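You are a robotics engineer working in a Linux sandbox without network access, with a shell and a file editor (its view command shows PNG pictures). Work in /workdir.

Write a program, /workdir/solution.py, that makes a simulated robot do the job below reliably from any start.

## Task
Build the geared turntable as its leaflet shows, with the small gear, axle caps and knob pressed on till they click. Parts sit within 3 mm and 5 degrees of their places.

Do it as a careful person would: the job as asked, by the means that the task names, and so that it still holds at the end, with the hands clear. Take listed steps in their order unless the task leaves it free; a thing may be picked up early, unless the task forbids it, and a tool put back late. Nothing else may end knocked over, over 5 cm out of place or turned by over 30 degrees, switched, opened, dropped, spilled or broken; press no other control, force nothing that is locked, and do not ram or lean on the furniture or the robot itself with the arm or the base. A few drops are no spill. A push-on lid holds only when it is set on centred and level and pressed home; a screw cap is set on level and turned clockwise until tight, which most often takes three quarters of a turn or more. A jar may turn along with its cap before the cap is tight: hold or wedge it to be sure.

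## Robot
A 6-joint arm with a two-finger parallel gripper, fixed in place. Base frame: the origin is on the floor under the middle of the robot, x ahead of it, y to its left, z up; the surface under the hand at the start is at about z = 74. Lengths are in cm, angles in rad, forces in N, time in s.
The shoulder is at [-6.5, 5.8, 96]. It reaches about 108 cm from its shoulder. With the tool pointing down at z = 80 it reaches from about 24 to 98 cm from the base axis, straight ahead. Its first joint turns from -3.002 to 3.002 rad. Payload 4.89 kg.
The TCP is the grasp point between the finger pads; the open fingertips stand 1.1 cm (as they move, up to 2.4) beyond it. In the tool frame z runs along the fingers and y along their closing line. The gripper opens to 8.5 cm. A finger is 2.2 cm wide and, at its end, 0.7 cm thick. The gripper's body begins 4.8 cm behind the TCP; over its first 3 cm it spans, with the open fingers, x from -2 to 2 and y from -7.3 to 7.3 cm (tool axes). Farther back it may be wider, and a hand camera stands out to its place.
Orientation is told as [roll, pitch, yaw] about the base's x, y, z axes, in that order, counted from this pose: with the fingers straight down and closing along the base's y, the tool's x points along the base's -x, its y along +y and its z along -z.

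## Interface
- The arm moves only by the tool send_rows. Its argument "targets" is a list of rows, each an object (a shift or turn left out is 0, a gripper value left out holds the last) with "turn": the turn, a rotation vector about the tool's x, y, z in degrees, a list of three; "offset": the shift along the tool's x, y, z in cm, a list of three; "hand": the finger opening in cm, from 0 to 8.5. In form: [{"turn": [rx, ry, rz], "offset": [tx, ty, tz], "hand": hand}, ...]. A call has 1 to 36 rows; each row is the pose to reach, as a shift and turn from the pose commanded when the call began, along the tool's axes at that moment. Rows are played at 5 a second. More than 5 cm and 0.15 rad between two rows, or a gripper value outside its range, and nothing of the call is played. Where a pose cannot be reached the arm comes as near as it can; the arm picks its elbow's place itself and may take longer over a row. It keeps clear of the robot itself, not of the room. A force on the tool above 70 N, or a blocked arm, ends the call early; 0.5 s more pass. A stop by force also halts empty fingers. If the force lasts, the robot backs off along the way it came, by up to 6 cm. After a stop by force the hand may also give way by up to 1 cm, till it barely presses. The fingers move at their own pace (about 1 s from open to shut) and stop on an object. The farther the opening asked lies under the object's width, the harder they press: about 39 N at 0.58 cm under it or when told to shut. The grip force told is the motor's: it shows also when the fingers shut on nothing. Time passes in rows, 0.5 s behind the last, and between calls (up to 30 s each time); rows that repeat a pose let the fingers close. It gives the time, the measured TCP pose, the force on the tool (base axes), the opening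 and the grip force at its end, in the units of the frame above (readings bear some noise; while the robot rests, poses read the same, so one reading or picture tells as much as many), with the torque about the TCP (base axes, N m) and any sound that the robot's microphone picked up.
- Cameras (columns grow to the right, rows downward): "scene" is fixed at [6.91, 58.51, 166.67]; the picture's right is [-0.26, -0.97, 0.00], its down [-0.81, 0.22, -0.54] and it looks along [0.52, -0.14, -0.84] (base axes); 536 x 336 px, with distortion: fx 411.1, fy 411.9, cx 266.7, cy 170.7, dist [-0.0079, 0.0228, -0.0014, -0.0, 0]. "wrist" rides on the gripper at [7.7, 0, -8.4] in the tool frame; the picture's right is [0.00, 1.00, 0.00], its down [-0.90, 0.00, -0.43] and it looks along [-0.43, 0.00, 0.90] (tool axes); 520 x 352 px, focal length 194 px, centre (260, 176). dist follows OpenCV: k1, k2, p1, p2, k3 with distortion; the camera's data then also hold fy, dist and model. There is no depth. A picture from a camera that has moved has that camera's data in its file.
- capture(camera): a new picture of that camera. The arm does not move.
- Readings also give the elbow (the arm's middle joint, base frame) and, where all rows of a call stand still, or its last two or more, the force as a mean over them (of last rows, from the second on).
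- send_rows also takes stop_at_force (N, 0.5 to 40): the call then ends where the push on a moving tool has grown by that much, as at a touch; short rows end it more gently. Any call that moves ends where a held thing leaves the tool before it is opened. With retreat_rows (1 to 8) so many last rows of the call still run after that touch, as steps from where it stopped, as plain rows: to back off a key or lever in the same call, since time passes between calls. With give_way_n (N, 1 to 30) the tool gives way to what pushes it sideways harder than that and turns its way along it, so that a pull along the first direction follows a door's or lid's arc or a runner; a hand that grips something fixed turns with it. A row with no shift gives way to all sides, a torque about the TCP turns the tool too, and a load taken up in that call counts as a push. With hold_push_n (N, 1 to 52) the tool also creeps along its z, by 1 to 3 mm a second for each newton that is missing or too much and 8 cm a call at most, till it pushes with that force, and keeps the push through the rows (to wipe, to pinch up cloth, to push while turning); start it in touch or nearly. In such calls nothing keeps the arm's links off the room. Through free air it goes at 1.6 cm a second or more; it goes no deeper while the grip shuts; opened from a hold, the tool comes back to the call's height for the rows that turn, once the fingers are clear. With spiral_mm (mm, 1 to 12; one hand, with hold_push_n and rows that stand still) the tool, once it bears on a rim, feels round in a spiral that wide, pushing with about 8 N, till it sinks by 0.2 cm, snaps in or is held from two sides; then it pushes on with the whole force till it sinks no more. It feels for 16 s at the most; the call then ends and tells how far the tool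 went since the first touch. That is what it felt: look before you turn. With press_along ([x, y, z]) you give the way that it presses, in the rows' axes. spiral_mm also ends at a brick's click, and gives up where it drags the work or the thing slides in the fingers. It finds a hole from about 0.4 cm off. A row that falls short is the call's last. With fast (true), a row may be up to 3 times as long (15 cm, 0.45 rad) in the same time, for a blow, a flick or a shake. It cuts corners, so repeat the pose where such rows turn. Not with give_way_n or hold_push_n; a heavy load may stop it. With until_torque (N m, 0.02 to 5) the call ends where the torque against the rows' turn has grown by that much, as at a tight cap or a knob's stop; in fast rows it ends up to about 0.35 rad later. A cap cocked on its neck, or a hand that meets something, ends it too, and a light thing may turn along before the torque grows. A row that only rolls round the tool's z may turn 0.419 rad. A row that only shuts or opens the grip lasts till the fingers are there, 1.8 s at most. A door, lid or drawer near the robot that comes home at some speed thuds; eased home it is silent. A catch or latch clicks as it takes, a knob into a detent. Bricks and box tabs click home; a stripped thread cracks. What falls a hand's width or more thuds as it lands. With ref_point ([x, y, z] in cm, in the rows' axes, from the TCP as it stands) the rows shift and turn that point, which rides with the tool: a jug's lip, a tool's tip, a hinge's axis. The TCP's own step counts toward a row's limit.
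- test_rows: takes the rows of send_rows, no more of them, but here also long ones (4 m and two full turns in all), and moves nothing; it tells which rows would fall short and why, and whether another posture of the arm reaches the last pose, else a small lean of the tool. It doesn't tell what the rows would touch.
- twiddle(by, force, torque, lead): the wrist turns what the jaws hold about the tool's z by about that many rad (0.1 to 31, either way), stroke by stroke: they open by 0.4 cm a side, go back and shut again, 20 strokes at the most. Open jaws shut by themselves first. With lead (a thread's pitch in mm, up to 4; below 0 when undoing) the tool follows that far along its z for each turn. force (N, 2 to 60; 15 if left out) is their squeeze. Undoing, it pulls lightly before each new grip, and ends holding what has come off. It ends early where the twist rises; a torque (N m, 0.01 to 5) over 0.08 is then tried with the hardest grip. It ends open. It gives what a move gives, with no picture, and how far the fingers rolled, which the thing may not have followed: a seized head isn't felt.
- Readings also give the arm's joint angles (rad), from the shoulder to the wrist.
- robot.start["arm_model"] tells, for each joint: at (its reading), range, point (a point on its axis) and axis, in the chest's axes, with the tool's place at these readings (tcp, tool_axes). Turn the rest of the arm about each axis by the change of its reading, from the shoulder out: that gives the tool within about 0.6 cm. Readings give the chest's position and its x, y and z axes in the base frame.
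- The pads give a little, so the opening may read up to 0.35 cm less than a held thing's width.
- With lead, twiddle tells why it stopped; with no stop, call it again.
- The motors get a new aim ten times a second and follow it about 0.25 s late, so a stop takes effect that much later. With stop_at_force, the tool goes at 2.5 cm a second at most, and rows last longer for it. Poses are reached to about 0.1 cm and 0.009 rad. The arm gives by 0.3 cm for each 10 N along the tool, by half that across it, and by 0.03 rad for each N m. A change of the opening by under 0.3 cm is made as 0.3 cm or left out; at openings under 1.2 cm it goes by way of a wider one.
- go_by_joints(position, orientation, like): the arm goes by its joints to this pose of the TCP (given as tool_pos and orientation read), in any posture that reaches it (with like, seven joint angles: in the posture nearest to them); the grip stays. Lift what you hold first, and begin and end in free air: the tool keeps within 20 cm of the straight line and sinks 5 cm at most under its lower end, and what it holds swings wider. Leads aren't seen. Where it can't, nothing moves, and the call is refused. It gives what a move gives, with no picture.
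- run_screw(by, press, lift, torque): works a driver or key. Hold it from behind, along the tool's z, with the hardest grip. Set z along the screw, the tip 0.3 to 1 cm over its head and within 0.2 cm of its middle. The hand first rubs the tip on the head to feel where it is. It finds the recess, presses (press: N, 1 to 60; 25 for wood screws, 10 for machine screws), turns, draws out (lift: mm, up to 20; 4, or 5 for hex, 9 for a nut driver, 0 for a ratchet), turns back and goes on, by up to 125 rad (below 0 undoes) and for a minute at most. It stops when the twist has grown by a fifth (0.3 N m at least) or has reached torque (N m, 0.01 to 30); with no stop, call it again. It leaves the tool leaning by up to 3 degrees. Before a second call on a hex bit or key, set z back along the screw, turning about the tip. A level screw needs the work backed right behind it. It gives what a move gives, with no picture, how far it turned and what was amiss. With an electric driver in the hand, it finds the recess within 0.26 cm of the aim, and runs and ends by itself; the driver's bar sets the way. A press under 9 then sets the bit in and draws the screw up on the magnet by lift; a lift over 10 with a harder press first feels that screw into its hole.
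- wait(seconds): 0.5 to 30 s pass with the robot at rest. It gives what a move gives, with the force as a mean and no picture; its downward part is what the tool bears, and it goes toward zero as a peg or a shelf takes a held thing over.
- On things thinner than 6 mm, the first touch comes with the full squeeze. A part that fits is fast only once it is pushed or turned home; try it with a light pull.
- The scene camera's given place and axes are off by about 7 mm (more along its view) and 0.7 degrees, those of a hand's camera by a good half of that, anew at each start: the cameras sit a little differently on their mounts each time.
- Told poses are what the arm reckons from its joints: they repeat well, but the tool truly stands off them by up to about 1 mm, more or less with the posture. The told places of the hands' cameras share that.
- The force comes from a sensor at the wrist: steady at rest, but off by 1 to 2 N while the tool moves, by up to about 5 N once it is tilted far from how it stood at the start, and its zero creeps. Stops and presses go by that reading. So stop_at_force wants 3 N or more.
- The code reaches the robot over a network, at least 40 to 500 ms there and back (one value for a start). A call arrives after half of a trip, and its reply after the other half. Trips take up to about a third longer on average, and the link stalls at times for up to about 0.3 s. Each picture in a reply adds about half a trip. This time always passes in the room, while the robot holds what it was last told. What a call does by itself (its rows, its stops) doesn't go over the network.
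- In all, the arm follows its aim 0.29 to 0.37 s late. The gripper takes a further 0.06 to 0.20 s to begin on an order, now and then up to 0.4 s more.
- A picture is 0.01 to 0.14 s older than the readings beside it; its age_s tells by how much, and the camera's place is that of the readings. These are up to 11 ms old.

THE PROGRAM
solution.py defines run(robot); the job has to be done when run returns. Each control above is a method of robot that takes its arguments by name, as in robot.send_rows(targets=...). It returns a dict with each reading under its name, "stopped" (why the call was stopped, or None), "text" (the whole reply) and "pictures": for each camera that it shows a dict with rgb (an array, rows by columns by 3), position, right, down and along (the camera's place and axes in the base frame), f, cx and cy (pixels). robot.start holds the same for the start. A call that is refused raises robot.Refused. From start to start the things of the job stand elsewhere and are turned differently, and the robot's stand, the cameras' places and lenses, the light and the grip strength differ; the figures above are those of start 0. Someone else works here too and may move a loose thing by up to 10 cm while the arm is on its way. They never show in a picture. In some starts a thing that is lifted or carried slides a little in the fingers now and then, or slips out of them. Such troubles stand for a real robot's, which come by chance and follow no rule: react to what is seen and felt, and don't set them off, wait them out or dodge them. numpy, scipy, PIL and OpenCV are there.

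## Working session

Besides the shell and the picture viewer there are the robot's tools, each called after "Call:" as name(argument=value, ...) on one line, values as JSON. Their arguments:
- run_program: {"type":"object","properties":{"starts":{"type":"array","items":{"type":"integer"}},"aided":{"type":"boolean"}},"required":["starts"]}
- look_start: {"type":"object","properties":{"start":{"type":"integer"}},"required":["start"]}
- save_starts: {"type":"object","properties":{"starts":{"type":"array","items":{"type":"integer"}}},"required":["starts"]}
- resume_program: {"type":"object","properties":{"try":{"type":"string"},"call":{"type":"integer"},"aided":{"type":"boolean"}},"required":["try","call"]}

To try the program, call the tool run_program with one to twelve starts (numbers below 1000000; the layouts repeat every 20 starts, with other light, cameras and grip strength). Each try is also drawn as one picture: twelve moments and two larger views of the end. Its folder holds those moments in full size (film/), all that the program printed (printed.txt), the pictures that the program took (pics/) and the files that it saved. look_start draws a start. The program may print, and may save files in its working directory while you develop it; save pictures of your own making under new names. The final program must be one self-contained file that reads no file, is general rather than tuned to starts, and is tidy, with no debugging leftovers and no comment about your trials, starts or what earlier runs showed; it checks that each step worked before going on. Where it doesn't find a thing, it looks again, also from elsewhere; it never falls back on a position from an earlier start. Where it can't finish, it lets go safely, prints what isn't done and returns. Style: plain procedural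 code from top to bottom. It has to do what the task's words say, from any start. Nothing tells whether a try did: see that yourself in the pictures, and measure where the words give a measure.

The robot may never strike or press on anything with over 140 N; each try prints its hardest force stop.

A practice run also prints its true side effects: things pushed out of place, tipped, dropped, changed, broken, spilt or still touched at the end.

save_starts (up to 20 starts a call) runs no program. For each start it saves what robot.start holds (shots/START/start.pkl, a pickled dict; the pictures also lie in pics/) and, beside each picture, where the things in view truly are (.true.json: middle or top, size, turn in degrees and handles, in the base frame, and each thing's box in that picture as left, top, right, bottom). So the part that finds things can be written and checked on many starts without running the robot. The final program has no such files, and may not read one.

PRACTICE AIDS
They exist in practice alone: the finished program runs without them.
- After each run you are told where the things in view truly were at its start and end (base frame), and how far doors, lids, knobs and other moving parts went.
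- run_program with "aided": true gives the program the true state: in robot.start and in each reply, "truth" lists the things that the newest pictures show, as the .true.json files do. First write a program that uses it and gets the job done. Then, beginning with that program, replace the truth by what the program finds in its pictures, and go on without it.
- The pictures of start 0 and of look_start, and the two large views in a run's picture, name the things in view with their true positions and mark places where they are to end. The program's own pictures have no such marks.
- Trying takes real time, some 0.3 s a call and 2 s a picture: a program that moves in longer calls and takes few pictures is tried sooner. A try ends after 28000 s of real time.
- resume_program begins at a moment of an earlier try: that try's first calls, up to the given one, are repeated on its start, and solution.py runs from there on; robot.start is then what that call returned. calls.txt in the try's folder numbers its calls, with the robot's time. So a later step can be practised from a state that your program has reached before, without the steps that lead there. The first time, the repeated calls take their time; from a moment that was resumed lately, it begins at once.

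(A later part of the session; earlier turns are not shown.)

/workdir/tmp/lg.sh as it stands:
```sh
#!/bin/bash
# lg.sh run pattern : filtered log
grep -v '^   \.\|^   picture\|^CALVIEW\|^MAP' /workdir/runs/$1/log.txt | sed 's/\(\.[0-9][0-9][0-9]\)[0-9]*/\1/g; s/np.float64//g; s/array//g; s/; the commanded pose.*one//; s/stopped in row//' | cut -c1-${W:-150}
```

Call:
run_program(starts=[30,31,32,33,36,37], aided=true)

```text
start 30: the program ran to its end; ended at 1080 s after 557 calls; force stops 0; side effects: none; picture: runs/022_start30/film.png
truly, at the start (base frame, cm): turntable base middle [61.5, 30.2, 76.8], turned -48.0 degrees; battery middle [75.6, 20.5, 76.0], turned 78.0 degrees; axle bearing middle [54.4, 16.5, 74.3], turned 103.0 degrees; planet gear middle [43.9, 37.3, 74.5], turned 142.0 degrees; axle bearing middle [35.9, 47.6, 74.3], turned 30.0 degrees; planet gear middle [26.7, 31.8, 74.5], turned -119.0 degrees; axle bearing middle [51.9, 46.2, 74.3], turned 57.0 degrees; planet gear middle [36.4, 61.8, 74.5], turned 85.0 degrees; ring gear middle [82.0, -0.4, 75.5], turned 114.0 degrees; platter middle [82.6, 35.6, 75.3], turned 126.0 degrees; model rocket middle [95.9, 26.1, 78.2], turned 37.0 degrees; axle cap middle [74.9, 43.9, 74.5], turned -119.0 degrees; axle cap middle [62.9, 47.8, 74.5], turned 22.0 degrees; small gear middle [21.4, 44.8, 75.0], turned 47.0 degrees; speed knob middle [86.1, 15.2, 74.9], turned -45.0 degrees
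truly, at the end (base frame, cm): turntable base middle [61.5, 30.2, 76.8], turned -48.0 degrees; battery middle [69.6, 26.4, 78.0], turned 132.0 degrees; ring gear middle [59.2, 32.8, 79.1], turned -172.0 degrees; platter middle [59.2, 32.7, 81.3], turned 128.0 degrees; model rocket middle [59.2, 32.7, 85.4], turned 52.0 degrees; speed knob middle [63.7, 21.0, 78.7], turned -116.0 degrees; turntable leaflet middle [81.2, 66.8, 87.3], turned -47.0 degrees
knob: it slipped out of the fingers
bearing: it slipped out of the fingers
planet: it slipped out of the fingers
ring: it slipped out of the fingers
platter: it slipped out of the fingers
The turntable is built.

start 31: the program ran to its end; ended at 1595 s after 784 calls; force stops 0; side effects: none; picture: runs/022_start31/film.png
truly, at the start (base frame, cm): turntable base middle [62.9, 22.6, 76.8], turned -136.0 degrees; battery middle [63.7, 5.2, 76.0], turned -52.0 degrees; axle bearing middle [55.3, 59.7, 74.3], turned -48.0 degrees; planet gear middle [39.7, 37.9, 74.5], turned -179.0 degrees; axle bearing middle [60.5, 43.9, 74.3], turned -21.0 degrees; planet gear middle [51.6, 48.7, 74.5], turned 161.0 degrees; axle bearing middle [48.3, 32.3, 74.3], turned -36.0 degrees; planet gear middle [28.4, 56.7, 74.5], turned 55.0 degrees; ring gear middle [93.0, 14.7, 75.5], turned -128.0 degrees; platter middle [84.6, 36.4, 75.3], turned -50.0 degrees; model rocket middle [70.1, 44.3, 78.2], turned -23.0 degrees; axle cap middle [61.8, 39.4, 74.5], turned 45.0 degrees; axle cap middle [49.4, 57.0, 74.5], turned -50.0 degrees; axle cap middle [51.3, 64.3, 74.5], turned 16.0 degrees; small gear middle [36.3, 64.9, 75.0], turned 18.0 degrees; speed knob middle [52.7, 30.9, 74.9], turned -137.0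 degrees
truly, at the end (base frame, cm): turntable base middle [62.8, 22.6, 76.8], turned -136.0 degrees; battery middle [59.2, 14.3, 78.0], turned -136.0 degrees; ring gear middle [65.3, 25.1, 79.1], turned -88.0 degrees; platter middle [65.4, 25.1, 81.3], turned -53.0 degrees; model rocket middle [65.3, 25.1, 85.4], turned -35.0 degrees; speed knob middle [53.6, 20.1, 78.7], turned -45.0 degrees
knob: it slipped out of the fingers
battery: it slipped out of the fingers
sun: it slipped out of the fingers
bearing: it slipped out of the fingers
planet: it slipped out of the fingers
planet: it slipped out of the fingers
planet: it slipped out of the fingers
cap: it slipped out of the fingers
cap: it slipped out of the fingers
The turntable is built.

start 32: the program ran to its end; ended at 2251 s after 940 calls; force stops 0; side effects: none; picture: runs/022_start32/film.png
truly, at the start (base frame, cm): turntable base middle [59.5, 13.6, 76.8], turned 105.0 degrees; battery middle [81.4, 44.0, 76.0], turned -7.0 degrees; axle bearing middle [48.2, 27.3, 74.3], turned 82.0 degrees; planet gear middle [77.4, 22.9, 74.5], turned 107.0 degrees; axle bearing middle [39.2, 59.4, 74.3], turned 92.0 degrees; planet gear middle [69.6, 38.6, 74.5], turned -151.0 degrees; axle bearing middle [62.1, 61.7, 74.3], turned -76.0 degrees; planet gear middle [49.9, 40.2, 74.5], turned -179.0 degrees; ring gear middle [95.7, 8.0, 75.5], turned -54.0 degrees; platter middle [90.4, 29.7, 75.3], turned -42.0 degrees; model rocket middle [55.4, 47.8, 78.2], turned -117.0 degrees; axle cap middle [72.4, 46.0, 74.5], turned -165.0 degrees; axle cap middle [52.0, 30.2, 74.5], turned 124.0 degrees; small gear middle [48.5, 51.1, 75.0], turned 119.0 degrees; speed knob middle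 [80.1, 15.3, 74.9], turned -55.0 degrees
truly, at the end (base frame, cm): turntable base middle [59.4, 13.6, 76.8], turned 105.0 degrees; battery middle [54.0, 20.8, 78.0], turned 15.0 degrees; ring gear middle [60.4, 10.2, 79.1], turned -71.0 degrees; platter middle [60.5, 10.2, 81.3], turned -52.0 degrees; model rocket middle [60.5, 10.2, 85.4], turned -22.0 degrees; speed knob middle [61.7, 22.9, 78.7], turned -45.0 degrees
bearing: it slipped out of the fingers
planet: it does not stand where it was seen
planet: it slipped out of the fingers
cap: it slipped out of the fingers
cap: it slipped out of the fingers
ring: it slipped out of the fingers
ring: the grip missed
ring: the grip missed
ring: the grip missed
ring: the grip missed
ring: the grip missed
ring: the grip missed
ring: the grip missed
ring: the grip missed
ring: the grip missed
ring: the grip missed
ring: the grip missed
platter: it slipped out of the fingers
rocket: it slipped out of the fingers
The turntable is built.

start 33: the program ran to its end; ended at 8505 s after 3216 calls; force stops 0; side effects: none; picture: runs/022_start33/film.png
truly, at the start (base frame, cm): turntable base middle [59.3, -7.4, 76.8], turned 148.0 degrees; battery middle [77.8, -9.4, 76.0], turned 110.0 degrees; axle bearing middle [74.7, 22.3, 74.3], turned 114.0 degrees; planet gear middle [57.0, 15.4, 74.5], turned 106.0 degrees; axle bearing middle [72.0, 17.4, 74.3], turned -18.0 degrees; planet gear middle [94.5, -4.5, 74.5], turned 166.0 degrees; axle bearing middle [88.3, 27.4, 74.3], turned -29.0 degrees; planet gear middle [86.9, 10.4, 74.5], turned 43.0 degrees; ring gear middle [66.6, -39.8, 75.5], turned 17.0 degrees; platter middle [88.5, -25.8, 75.3], turned -101.0 degrees; model rocket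 middle [75.6, 11.1, 78.2], turned -145.0 degrees; axle cap middle [80.9, 31.6, 74.5], turned -64.0 degrees; axle cap middle [67.6, 12.6, 74.5], turned -145.0 degrees; axle cap middle [95.9, 14.8, 74.5], turned 92.0 degrees; small gear middle [80.3, -0.1, 75.0], turned -124.0 degrees; speed knob middle [76.5, -18.2, 74.9], turned 64.0 degrees
truly, at the end (base frame, cm): turntable base middle [59.1, -7.3, 76.8], turned 147.0 degrees; battery middle [50.3, -5.8, 78.0], turned 58.0 degrees; planet gear middle [58.9, -7.1, 78.3], turned 73.0 degrees; planet gear middle [61.9, -13.0, 78.3], turned 96.0 degrees; planet gear middle [65.5, -7.5, 78.3], turned 36.0 degrees; ring gear middle [66.6, -39.8, 75.5], turned 17.0 degrees; platter middle [88.5, -25.8, 75.3], turned -101.0 degrees; model rocket middle [75.6, 11.1, 78.2], turned -145.0 degrees; axle cap middle [61.9, -12.9, 79.4], turned -172.0 degrees; axle cap middle [62.9, -5.1, 78.1], turned 132.0 degrees; axle cap middle [58.9, -7.2, 79.4], turned 60.0 degrees; small gear middle [62.1, -9.2, 78.7], turned 165.0 degrees; speed knob middle [54.6, 1.0, 78.7], turned 79.0 degrees; turntable leaflet middle [114.2, 6.8, 87.3], turned -95.0 degrees
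sun: it slipped out of the fingers
bearing: it slipped out of the fingers
bearing: it slipped out of the fingers
planet: it slipped out of the fingers
planet: it slipped out of the fingers
cap: it slipped out of the fingers
cap: none is to be found
cap: none is to be found
cap: none is to be found
cap: none is to be found
cap: none is to be found
cap: none is to be found
cap: none is to be found
cap: none is to be found
cap: none is to be found
cap: none is to be found
cap: none is to be found
cap: the grip missed
cap: none is to be found
cap: none is to be found
Not done: cap, ring, platter, rocket

start 36: the program ran to its end; ended at 1130 s after 573 calls; force stops 0; side effects: none; picture: runs/022_start36/film.png
truly, at the start (base frame, cm): turntable base middle [52.7, 34.3, 76.8], turned -45.0 degrees; battery middle [58.8, 15.5, 76.0], turned 123.0 degrees; axle bearing middle [38.8, 60.1, 74.3], turned 145.0 degrees; planet gear middle [64.9, 52.8, 74.5], turned -51.0 degrees; axle bearing middle [41.2, 48.6, 74.3], turned -89.0 degrees; planet gear middle [35.4, 52.4, 74.5], turned -50.0 degrees; axle bearing middle [47.0, 56.7, 74.3], turned 158.0 degrees; planet gear middle [25.2, 58.2, 74.5], turned 75.0 degrees; ring gear middle [93.6, 21.2, 75.5], turned 36.0 degrees; platter middle [77.0, 36.9, 75.3], turned -55.0 degrees; model rocket middle [65.3, 24.4, 78.2], turned 83.0 degrees; axle cap middle [36.9, 72.0, 74.5], turned -37.0 degrees; axle cap middle [36.3, 19.3, 74.5], turned -60.0 degrees; axle cap middle [35.9, 29.0, 74.5], turned 22.0 degrees; small gear middle [42.8, 25.9, 75.0], turned -105.0 degrees; speed knob middle [50.7, 15.7, 74.9], turned -68.0 degrees
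truly, at the end (base frame, cm): turntable base middle [52.7, 34.4, 76.8], turned -45.0 degrees; battery middle [61.0, 30.9, 78.0], turned 135.0 degrees; ring gear middle [50.3, 37.0, 79.1], turned 41.0 degrees; platter middle [50.3, 37.0, 81.3], turned -41.0 degrees; model rocket middle [50.3, 36.9, 85.4], turned 103.0 degrees; speed knob middle [55.3, 25.3, 78.7], turned -60.0 degrees; turntable leaflet middle [80.2, 66.2, 87.3], turned -41.0 degrees
sun: it does not stand where it was seen
bearing: it slipped out of the fingers
bearing: it slipped out of the fingers
planet: it slipped out of the fingers
cap: it slipped out of the fingers
cap: it slipped out of the fingers
platter: it slipped out of the fingers
The turntable is built.

start 37: the program ran to its end; ended at 2534 s after 1109 calls; force stops 0; side effects: none; picture: runs/022_start37/film.png
truly, at the start (base frame, cm): turntable base middle [30.0, -50.2, 76.8], turned -21.0 degrees; battery middle [37.5, -70.3, 76.0], turned 69.0 degrees; axle bearing middle [81.4, -39.3, 74.3], turned -19.0 degrees; planet gear middle [77.5, -50.8, 74.5], turned -41.0 degrees; axle bearing middle [48.2, -39.6, 74.3], turned -173.0 degrees; planet gear middle [58.8, -44.6, 74.5], turned -48.0 degrees; axle bearing middle [63.0, -67.4, 74.3], turned -91.0 degrees; planet gear middle [57.9, -55.2, 74.5], turned -4.0 degrees; ring gear middle [12.9, -71.2, 75.5], turned -24.0 degrees; platter middle [51.0, -74.3, 75.3], turned -131.0 degrees; model rocket middle [74.1, -40.5, 78.2], turned -148.0 degrees; axle cap middle [68.6, -44.2, 74.5], turned 109.0 degrees; axle cap middle [54.4, -37.5, 74.5], turned -175.0 degrees; axle cap middle [54.5, -49.1, 74.5], turned -161.0 degrees; small gear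 middle [66.8, -28.2, 75.0], turned -94.0 degrees; speed knob middle [43.3, -41.2, 74.9], turned 31.0 degrees
truly, at the end (base frame, cm): turntable base middle [29.8, -50.0, 76.8], turned -21.0 degrees; battery middle [38.8, -49.9, 78.0], turned 68.0 degrees; ring gear middle [26.5, -48.9, 79.1], turned -9.0 degrees; platter middle [26.5, -48.9, 81.3], turned -145.0 degrees; model rocket middle [26.5, -49.0, 85.4], turned 177.0 degrees; speed knob middle [35.9, -57.3, 78.7], turned -100.0 degrees
knob: it slipped out of the fingers
knob: none is to be found
knob: none is to be found
knob: none is to be found
battery: it slipped out of the fingers
bearing: it slipped out of the fingers
bearing: it slipped out of the fingers
bearing: it slipped out of the fingers
planet: it slipped out of the fingers
planet: it does not go in
planet: it does not go in
platter: it slipped out of the fingers
The turntable is built.
```

```bash
cd /workdir; W=150 tmp/lg.sh 022_start32 | awk '/OWN DROP ring/{f=1} f' | grep -v '^SEEK.*False\|^ base\|DECK SEARCH' | head -24;  echo; W=150 tmp/lg.sh 022_start33 | awk '/OWN DROP cap/{f=1} f' | grep -v '^SEEK.*False\|^ base\|DECK SEARCH\|TRUE \[\]\|BY TOUCH' | head -24
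```

```text
OWN DROP ring [63.941  8.487] s 1.0 lean 0.0
SETBACK ring it slipped out of the fingers
STRAY ring [67.913 12.317 78.983] [0.305 0.062 0.95 ] 1.348 3
 TRUE [(([ 0.19, -0.12]), -38.0, 17, (-4.18), 79.2)]
 flat False [68.715 12.369 74.     0.   ] 0.329 [0.305 0.062 0.95 ]
RIGHT ring [66.59  18.966 80.813] 0.196 0.0 0.316 2.0
 gripped stray [ 0.03  -0.006  0.027] 1.39
SETBACK ring the grip missed
STRAY ring [67.746 12.588 79.016] [-0.299 -0.071 -0.952] 0.643 3
 TRUE [(([0.05, 0.01]), -39.0, 18, (-4.32), 79.2)]
 flat False [68.467 13.155 74.     0.   ] 0.180 [0.299 0.071 0.952]
RIGHT ring [66.061 19.155 80.846] 0.251 0.0 0.312 1.780
 gripped stray [ 0.019 -0.025 -0.026] 1.39
SETBACK ring the grip missed
STRAY ring [67.452 12.852 79.067] [0.296 0.068 0.953] 0.652 3
 TRUE [(([ 0.05, -0.05]), -39.0, 18, (-4.27), 79.3)]
 flat False [68.003 13.395 74.     0.   ] 0.225 [0.296 0.068 0.953]
RIGHT ring [66.064 19.489 80.897] 0.206 0.0 0.308 1.723
 gripped stray [ 0.116 -0.109  0.033] 1.39
SETBACK ring the grip missed
STRAY ring [67.332 13.004 79.047] [-0.286 -0.074 -0.955] 0.726 3
 TRUE [(([ 0.07, -0.  ]), -39.0, 18, (-4.25), 79.3)]
 flat False [67.94  13.544 74.     0.   ] 0.234 [0.286 0.074 0.955]
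RIGHT ring [65.596 19.558 80.877] 0.258 0.0 0.299 1.169

OWN DROP cap [62.579 -5.151] s 0.785 lean 0.1
SETBACK cap it slipped out of the fingers
STRAY cap [61.51  -6.664 78.376] [-0.805 -0.593  0.   ] 2.320 3
 TRUE [(([1.49, 1.46]), 133.0, 0, (-0.78), 78.1)]
STRAY cap [61.11  -8.728 74.776] [1.    0.011 0.   ] 2.203 3
STRAY cap [65.098 -7.294 74.776] [ 0.995 -0.095  0.   ] 2.042 3
 TRUE [(([-2.1 ,  2.09]), 133.0, 0, (2.82), 78.1)]
STRAY cap [58.281 -6.076 78.376] [-0.722 -0.692  0.   ] 2.401 3
STRAY cap [ 60.739 -12.774  74.776] [-0.478  0.878  0.   ] 1.986 2
SEEK cap [95.874 14.909 74.     0.   ] [95.955 14.823 74.     0.   ] True 1.0
TAKE cap [95.955 14.823 74.     0.   ] yaw 0.163 lean 0.15 gap 2.0
 near [-0.011 -0.012  0.     0.   ] 1.0
 gripped [ 0.014  0.003 -0.002] 0.0 0.944 w 1.6
 place cost 0.181
PUT DOWN cap [90.  8.] 0.094 0.154
SEEK cap [90.     8.    74.    -0.065] [90.041  8.006 74.    -0.065] True 0.958
TAKE cap [90.041  8.006 74.    -0.065] yaw 0.094 lean 0.0 gap 2.0
 near [-0.021  0.048  0.     0.   ] 0.958
 gripped [0.006 0.022 0.   ] 0.0 0.935 w 1.56
 in hand [-0.025  0.006  0.   ] 0.0 0.781
 aligned [-0.057 -0.046  1.5   -3.128]
 LOWERED 0.519 None
 SPIRAL 0.110  3: it sank and bears again, or is held from two sides
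 ON TOP 0.100  7: the force on the tool changed by as much as was asked; the commanded pose now lies on the row's line, as far along as the tool got
```

```bash
cd /workdir && W=150 tmp/lg.sh 022_start37 | awk '/OWN DROP knob/{f=1} f' | grep -v '^SEEK.*False\|^ base\|TRUE \[\]\|BY TOUCH' | head -42; echo;  W=150 tmp/lg.sh 022_start37 | awk '/OWN DROP planet/{f=1} f' | grep -v '^SEEK.*False\|^ base\|TRUE \[\]\|BY TOUCH' | head -48
```

```text
OWN DROP knob [ 42.09  -45.681] s 0.226 lean -0.9
SETBACK knob it slipped out of the fingers
DECK SEARCH knob [ 18.819 -52.173  77.6     5.917] 0.25
DECK SEARCH knob [ 34.456 -44.29   77.6     5.916] 0.416
SEEK knob [ 35.8  -42.51  74.     0.  ] [ 35.389 -42.769  74.      0.   ] True 0.305
STRAY knob [ 36.711 -42.607  75.174] [-0.191 -0.981  0.   ] 1.991 3
 TRUE [(([-0.31,  0.01]), -139.0, 60, (-1.57), 75.4)]
STRAY knob [ 24.463 -39.848  75.174] [ 0.88  -0.475  0.   ] 1.106 2
 flat False [ 24.463 -39.848  74.      0.   ] 0.0 [ 0.88  -0.475  0.   ]
 UNREACHABLE [ 24.988 -40.132  76.909] -3.636 0.25
 UNREACHABLE [ 25.55  -40.239  76.792] -3.486 0.5
 UNREACHABLE [ 24.463 -39.848  76.984] -3.636 0.0
 UNREACHABLE [ 25.42  -40.496  76.792] -3.736 0.5
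RIGHT knob [ 25.23  -40.713  76.792] -3.986 0.5 -1.070 -0.891
DRAG knob [ 24.463 -39.848  75.174] [ 24.922 -38.74   78.779] -1.936 [0.383 0.924] 14.334 -0.277
 touched [-0.022  0.04   1.191]  5: the force on the tool changed by as much as was asked; the commanded pose now lies on the row's line, as far along
STRAY knob [ 25.652 -39.653  76.443] [-0.427 -0.904  0.   ] 1.323 2
STRAY knob [ 35.832 -42.302  75.174] [0.998 0.056 0.   ] 1.555 3
 TRUE [(([0.07, 0.1 ]), -85.0, 90, (-1.67), 75.2)]
DECK SEARCH knob [ 31.961 -50.51   77.6     5.917] 0.25
DECK SEARCH knob [ 23.096 -41.323  77.6     5.916] 0.263
SETBACK knob none is to be found
STRAY knob [ 58.994 -46.007  74.362] [-0.217  0.976  0.   ] 1.548 3
DECK SEARCH knob [ 18.833 -52.279  77.6     5.917] 0.236
DECK SEARCH knob [ 33.94  -44.128  77.6     5.917] 0.258
STRAY knob [ 35.853 -42.249  75.174] [-0.999 -0.048  0.   ] 1.652 3
 TRUE [(([0.05, 0.05]), -85.0, 90, (-1.67), 75.2)]
SEEK knob [ 35.888 -42.803  74.      0.   ] [ 35.754 -42.257  74.      0.   ] True 0.347
STRAY knob [ 23.749 -39.889  73.902] [-0.299 -0.954  0.   ] 1.513 2
SETBACK knob none is to be found
SEEK knob [ 35.858 -42.057  74.      0.   ] [ 35.706 -42.289  74.      0.   ] True 0.333
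STRAY knob [ 24.062 -40.145  73.305] [0.282 0.959 0.   ] 0.580 2
STRAY knob [  6.894 -73.48   76.363] [ 0.367 -0.93   0.   ] 1.749 2
DECK SEARCH knob [ 18.848 -52.221  77.6     5.917] 0.291
DECK SEARCH knob [ 33.908 -44.139  77.6     5.916] 0.275
STRAY knob [ 35.776 -42.219  75.174] [0.996 0.088 0.   ] 1.002 2
 TRUE [(([0.12, 0.02]), -85.0, 90, (-1.67), 75.2)]
 flat False [ 35.615 -41.836  74.      0.   ] 0.236 [0.996 0.088 0.   ]
RIGHT knob [ 36.928 -42.121  76.792] -3.056 0.5 -1.070 -0.909
DRAG knob [ 35.776 -42.219  75.174] [ 35.929 -41.85   78.779] -0.556 [0.383 0.924] 0.528 0.348
 touched [ 0.011  0.02  -0.069]  14: the force on the tool changed by as much as was asked; the commanded pose now lies on the row's line, as far alon
STRAY knob [ 63.025 -67.407  74.355] [-0.471  0.043  0.881] 0.466 3

OWN DROP planet [ 27.537 -48.885] s 1.0 lean 0.1
SETBACK planet it slipped out of the fingers
STRAY planet [ 27.577 -48.781  79.969] [-0.844  0.536  0.   ] 1.732 3
 TRUE [(([ 0.22, -0.22]), -51.0, 17, (-1.47), 80.1), (([ 2.52, -1.42]), 9.0, 0, (-2.27), 78.3)]
SEEK planet [ 77.547 -50.756  74.     -0.193] [ 77.501 -50.816  74.     -0.193] True 0.781
TAKE planet [ 77.501 -50.816  74.     -0.193] yaw -0.541 lean 0.0 gap 2.0
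 near [ 0.    -0.052  0.     0.   ] 0.859
 gripped [ 0.05   0.028 -0.   ] 0.002 0.863 w 4.84
 in hand [-0.01  -0.006  0.   ] -0.000 0.897
 teeth sun [-0.002  0.013  0.1   -0.266] 0.555
 aligned [ 0.012  0.033  3.    -6.631]
 LOWERED 1.540 None
 SPIRAL 0.901  3: it sank and bears again, or is held from two sides
 TWIST 0.901 None None
 SPIRAL 0.860  3: it sank and bears again, or is held from two sides
 TWIST 0.860 None None
SETBACK planet it does not go in
 place cost 0.337
PUT DOWN planet [ 40. -36.] -0.813 -0.017
SEEK planet [ 39.644 -35.448  74.     -0.099] [ 39.618 -35.42   74.     -0.102] True 0.746
TAKE planet [ 39.618 -35.42   74.     -0.102] yaw -0.799 lean 0.0 gap 2.0
 near [-0.014 -0.     0.     0.002] 0.878
 gripped [ 0.003  0.018 -0.   ] 0.000 0.869 w 4.84
 in hand [-0.011 -0.    -0.   ] -0.001 0.887
 teeth sun [ 0.012  0.028  0.1   -0.263] 0.739
 aligned [ 0.006 -0.024  2.73  -6.286]
 LOWERED 1.550 None
 SPIRAL 0.959  3: it sank and bears again, or is held from two sides
 TWIST 0.888 None None
 SPIRAL 0.858  3: it sank and bears again, or is held from two sides
 TWIST 0.848 None None
SETBACK planet it does not go in
 place cost 0.334
PUT DOWN planet [ 40. -36.] -0.813 0.037
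SEEK planet [ 39.827 -35.724  74.     -0.109] [ 39.846 -35.718  74.     -0.112] True 0.75
TAKE planet [ 39.846 -35.718  74.     -0.112] yaw -0.810 lean 0.0 gap 2.0
 near [0.022 0.04  0.    0.004] 0.909
 gripped [-0.004  0.044  0.   ] 0.000 0.84 w 4.84
 in hand [0.016 0.005 0.   ] 0.000 0.857
 teeth sun [ 0.008 -0.008  0.1   -0.277] 0.875
 aligned [ 0.028 -0.008  2.63  -6.282]
 LOWERED 0.909 None
 SPIRAL 0.620  3: it sank and bears again, or is held from two sides
 TWIST 0.500 None None
 SPIRAL 0.030  3: it sank and bears again, or is held from two sides
 CHECK planet [-0.011  0.022  0.     0.015] 0.711
 TRUE [(([-0.02,  0.01]), -70.0, 0, (0.0), 78.3)]
STRAY planet [ 30.886 -46.218  78.857] [-0. -0. -1.] 1.100 3
```

```bash
cd /workdir && cat mk.sh && wc -l src/*.py && cat src/0_head.py
```

```text
#!/bin/bash
# mk.sh [extra files]: build solution.py; "final" strips the lines marked #DBG
cd /workdir
if [ "$1" = final ]; then cat src/[0-9]_*.py | grep -v '#DBG' > solution.py
else cat src/[0-9]_*.py "$@" > solution.py; fi
python -m py_compile solution.py
   66 src/0_head.py
  540 src/1_vision.py
  177 src/2_motion.py
  856 src/3_steps.py
 1639 total
"""Build the geared turntable in the order of its leaflet.

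Knob and battery, small gear, three bearings, three planet gears, three axle caps, ring gear,
platter, rocket. Lengths are in cm, angles in rad, forces in N.
"""
from types import SimpleNamespace

import cv2
import numpy as np
from scipy.spatial.transform import Rotation

# ---------------------------------------------------------------------------------------------
# The kit. Places on the base count from the middle of its printed circle, x toward the battery.
# ---------------------------------------------------------------------------------------------
UP = np.array([0.0, 0.0, 1.0])
TABLE = 74.0
DECK = TABLE + 3.6
BASE_CORNERS = np.array([[-8.0, -8.0], [15.0, -8.0], [15.0, 8.0], [-8.0, 8.0]])
MIDDLE = np.array([0.0, 0.0])
DECK_MIDDLE = BASE_CORNERS.mean(0)
BAY = np.array([11.8, 3.4])
KNOB_SHAFT = np.array([11.8, -4.6])
AXLE_ANGLES = np.radians([0, 120, 240])
AXLES = 3.75 * np.stack([np.cos(AXLE_ANGLES), np.sin(AXLE_ANGLES)], 1)
SUN_TEETH, PLANET_TEETH, RING_TEETH = 12, 18, 48

# Outer radius and height of each kind of part.
SIZE = {'knob': (1.2, 1.8), 'battery': (2.1, 4.0), 'sun': (1.7, 2.1), 'bearing': (1.1, 0.7),
        'planet': (2.45, 1.1), 'cap': (0.8, 1.0), 'ring': (7.2, 3.0), 'platter': (7.5, 2.6),
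        'rocket': (1.5, 8.5)}

# ---------------------------------------------------------------------------------------------
# The hand.
# ---------------------------------------------------------------------------------------------
OPEN = 8.5
CAMERA = np.array([7.7, 0.0, -8.4])
TOOL_DOWN = np.diag([-1.0, 1.0, -1.0])


def tip_length(opening):
    """How far the fingertips stand beyond the TCP."""
    return float(np.interp(opening, [0, 2, 3, 4, 5, 6, 7, 8.5],
                           [2.43, 2.43, 2.38, 2.28, 2.11, 1.92, 1.65, 1.1]))


def wrap(angle, period=2 * np.pi):
    return (angle + period / 2) % period - period / 2


def heading(angle):
    return np.array([np.cos(angle), np.sin(angle)])


def apart(a, b):
    """The level distance between two places."""
    return float(np.linalg.norm(a[:2] - b[:2]))


def turned(points, yaw):
    """Points (2-D or 3-D) turned about the vertical."""
    out = np.array(points, float)
    c, s = np.cos(yaw), np.sin(yaw)
    out[..., :2] = out[..., :2] @ np.array([[c, s], [-s, c]])
    return out
```

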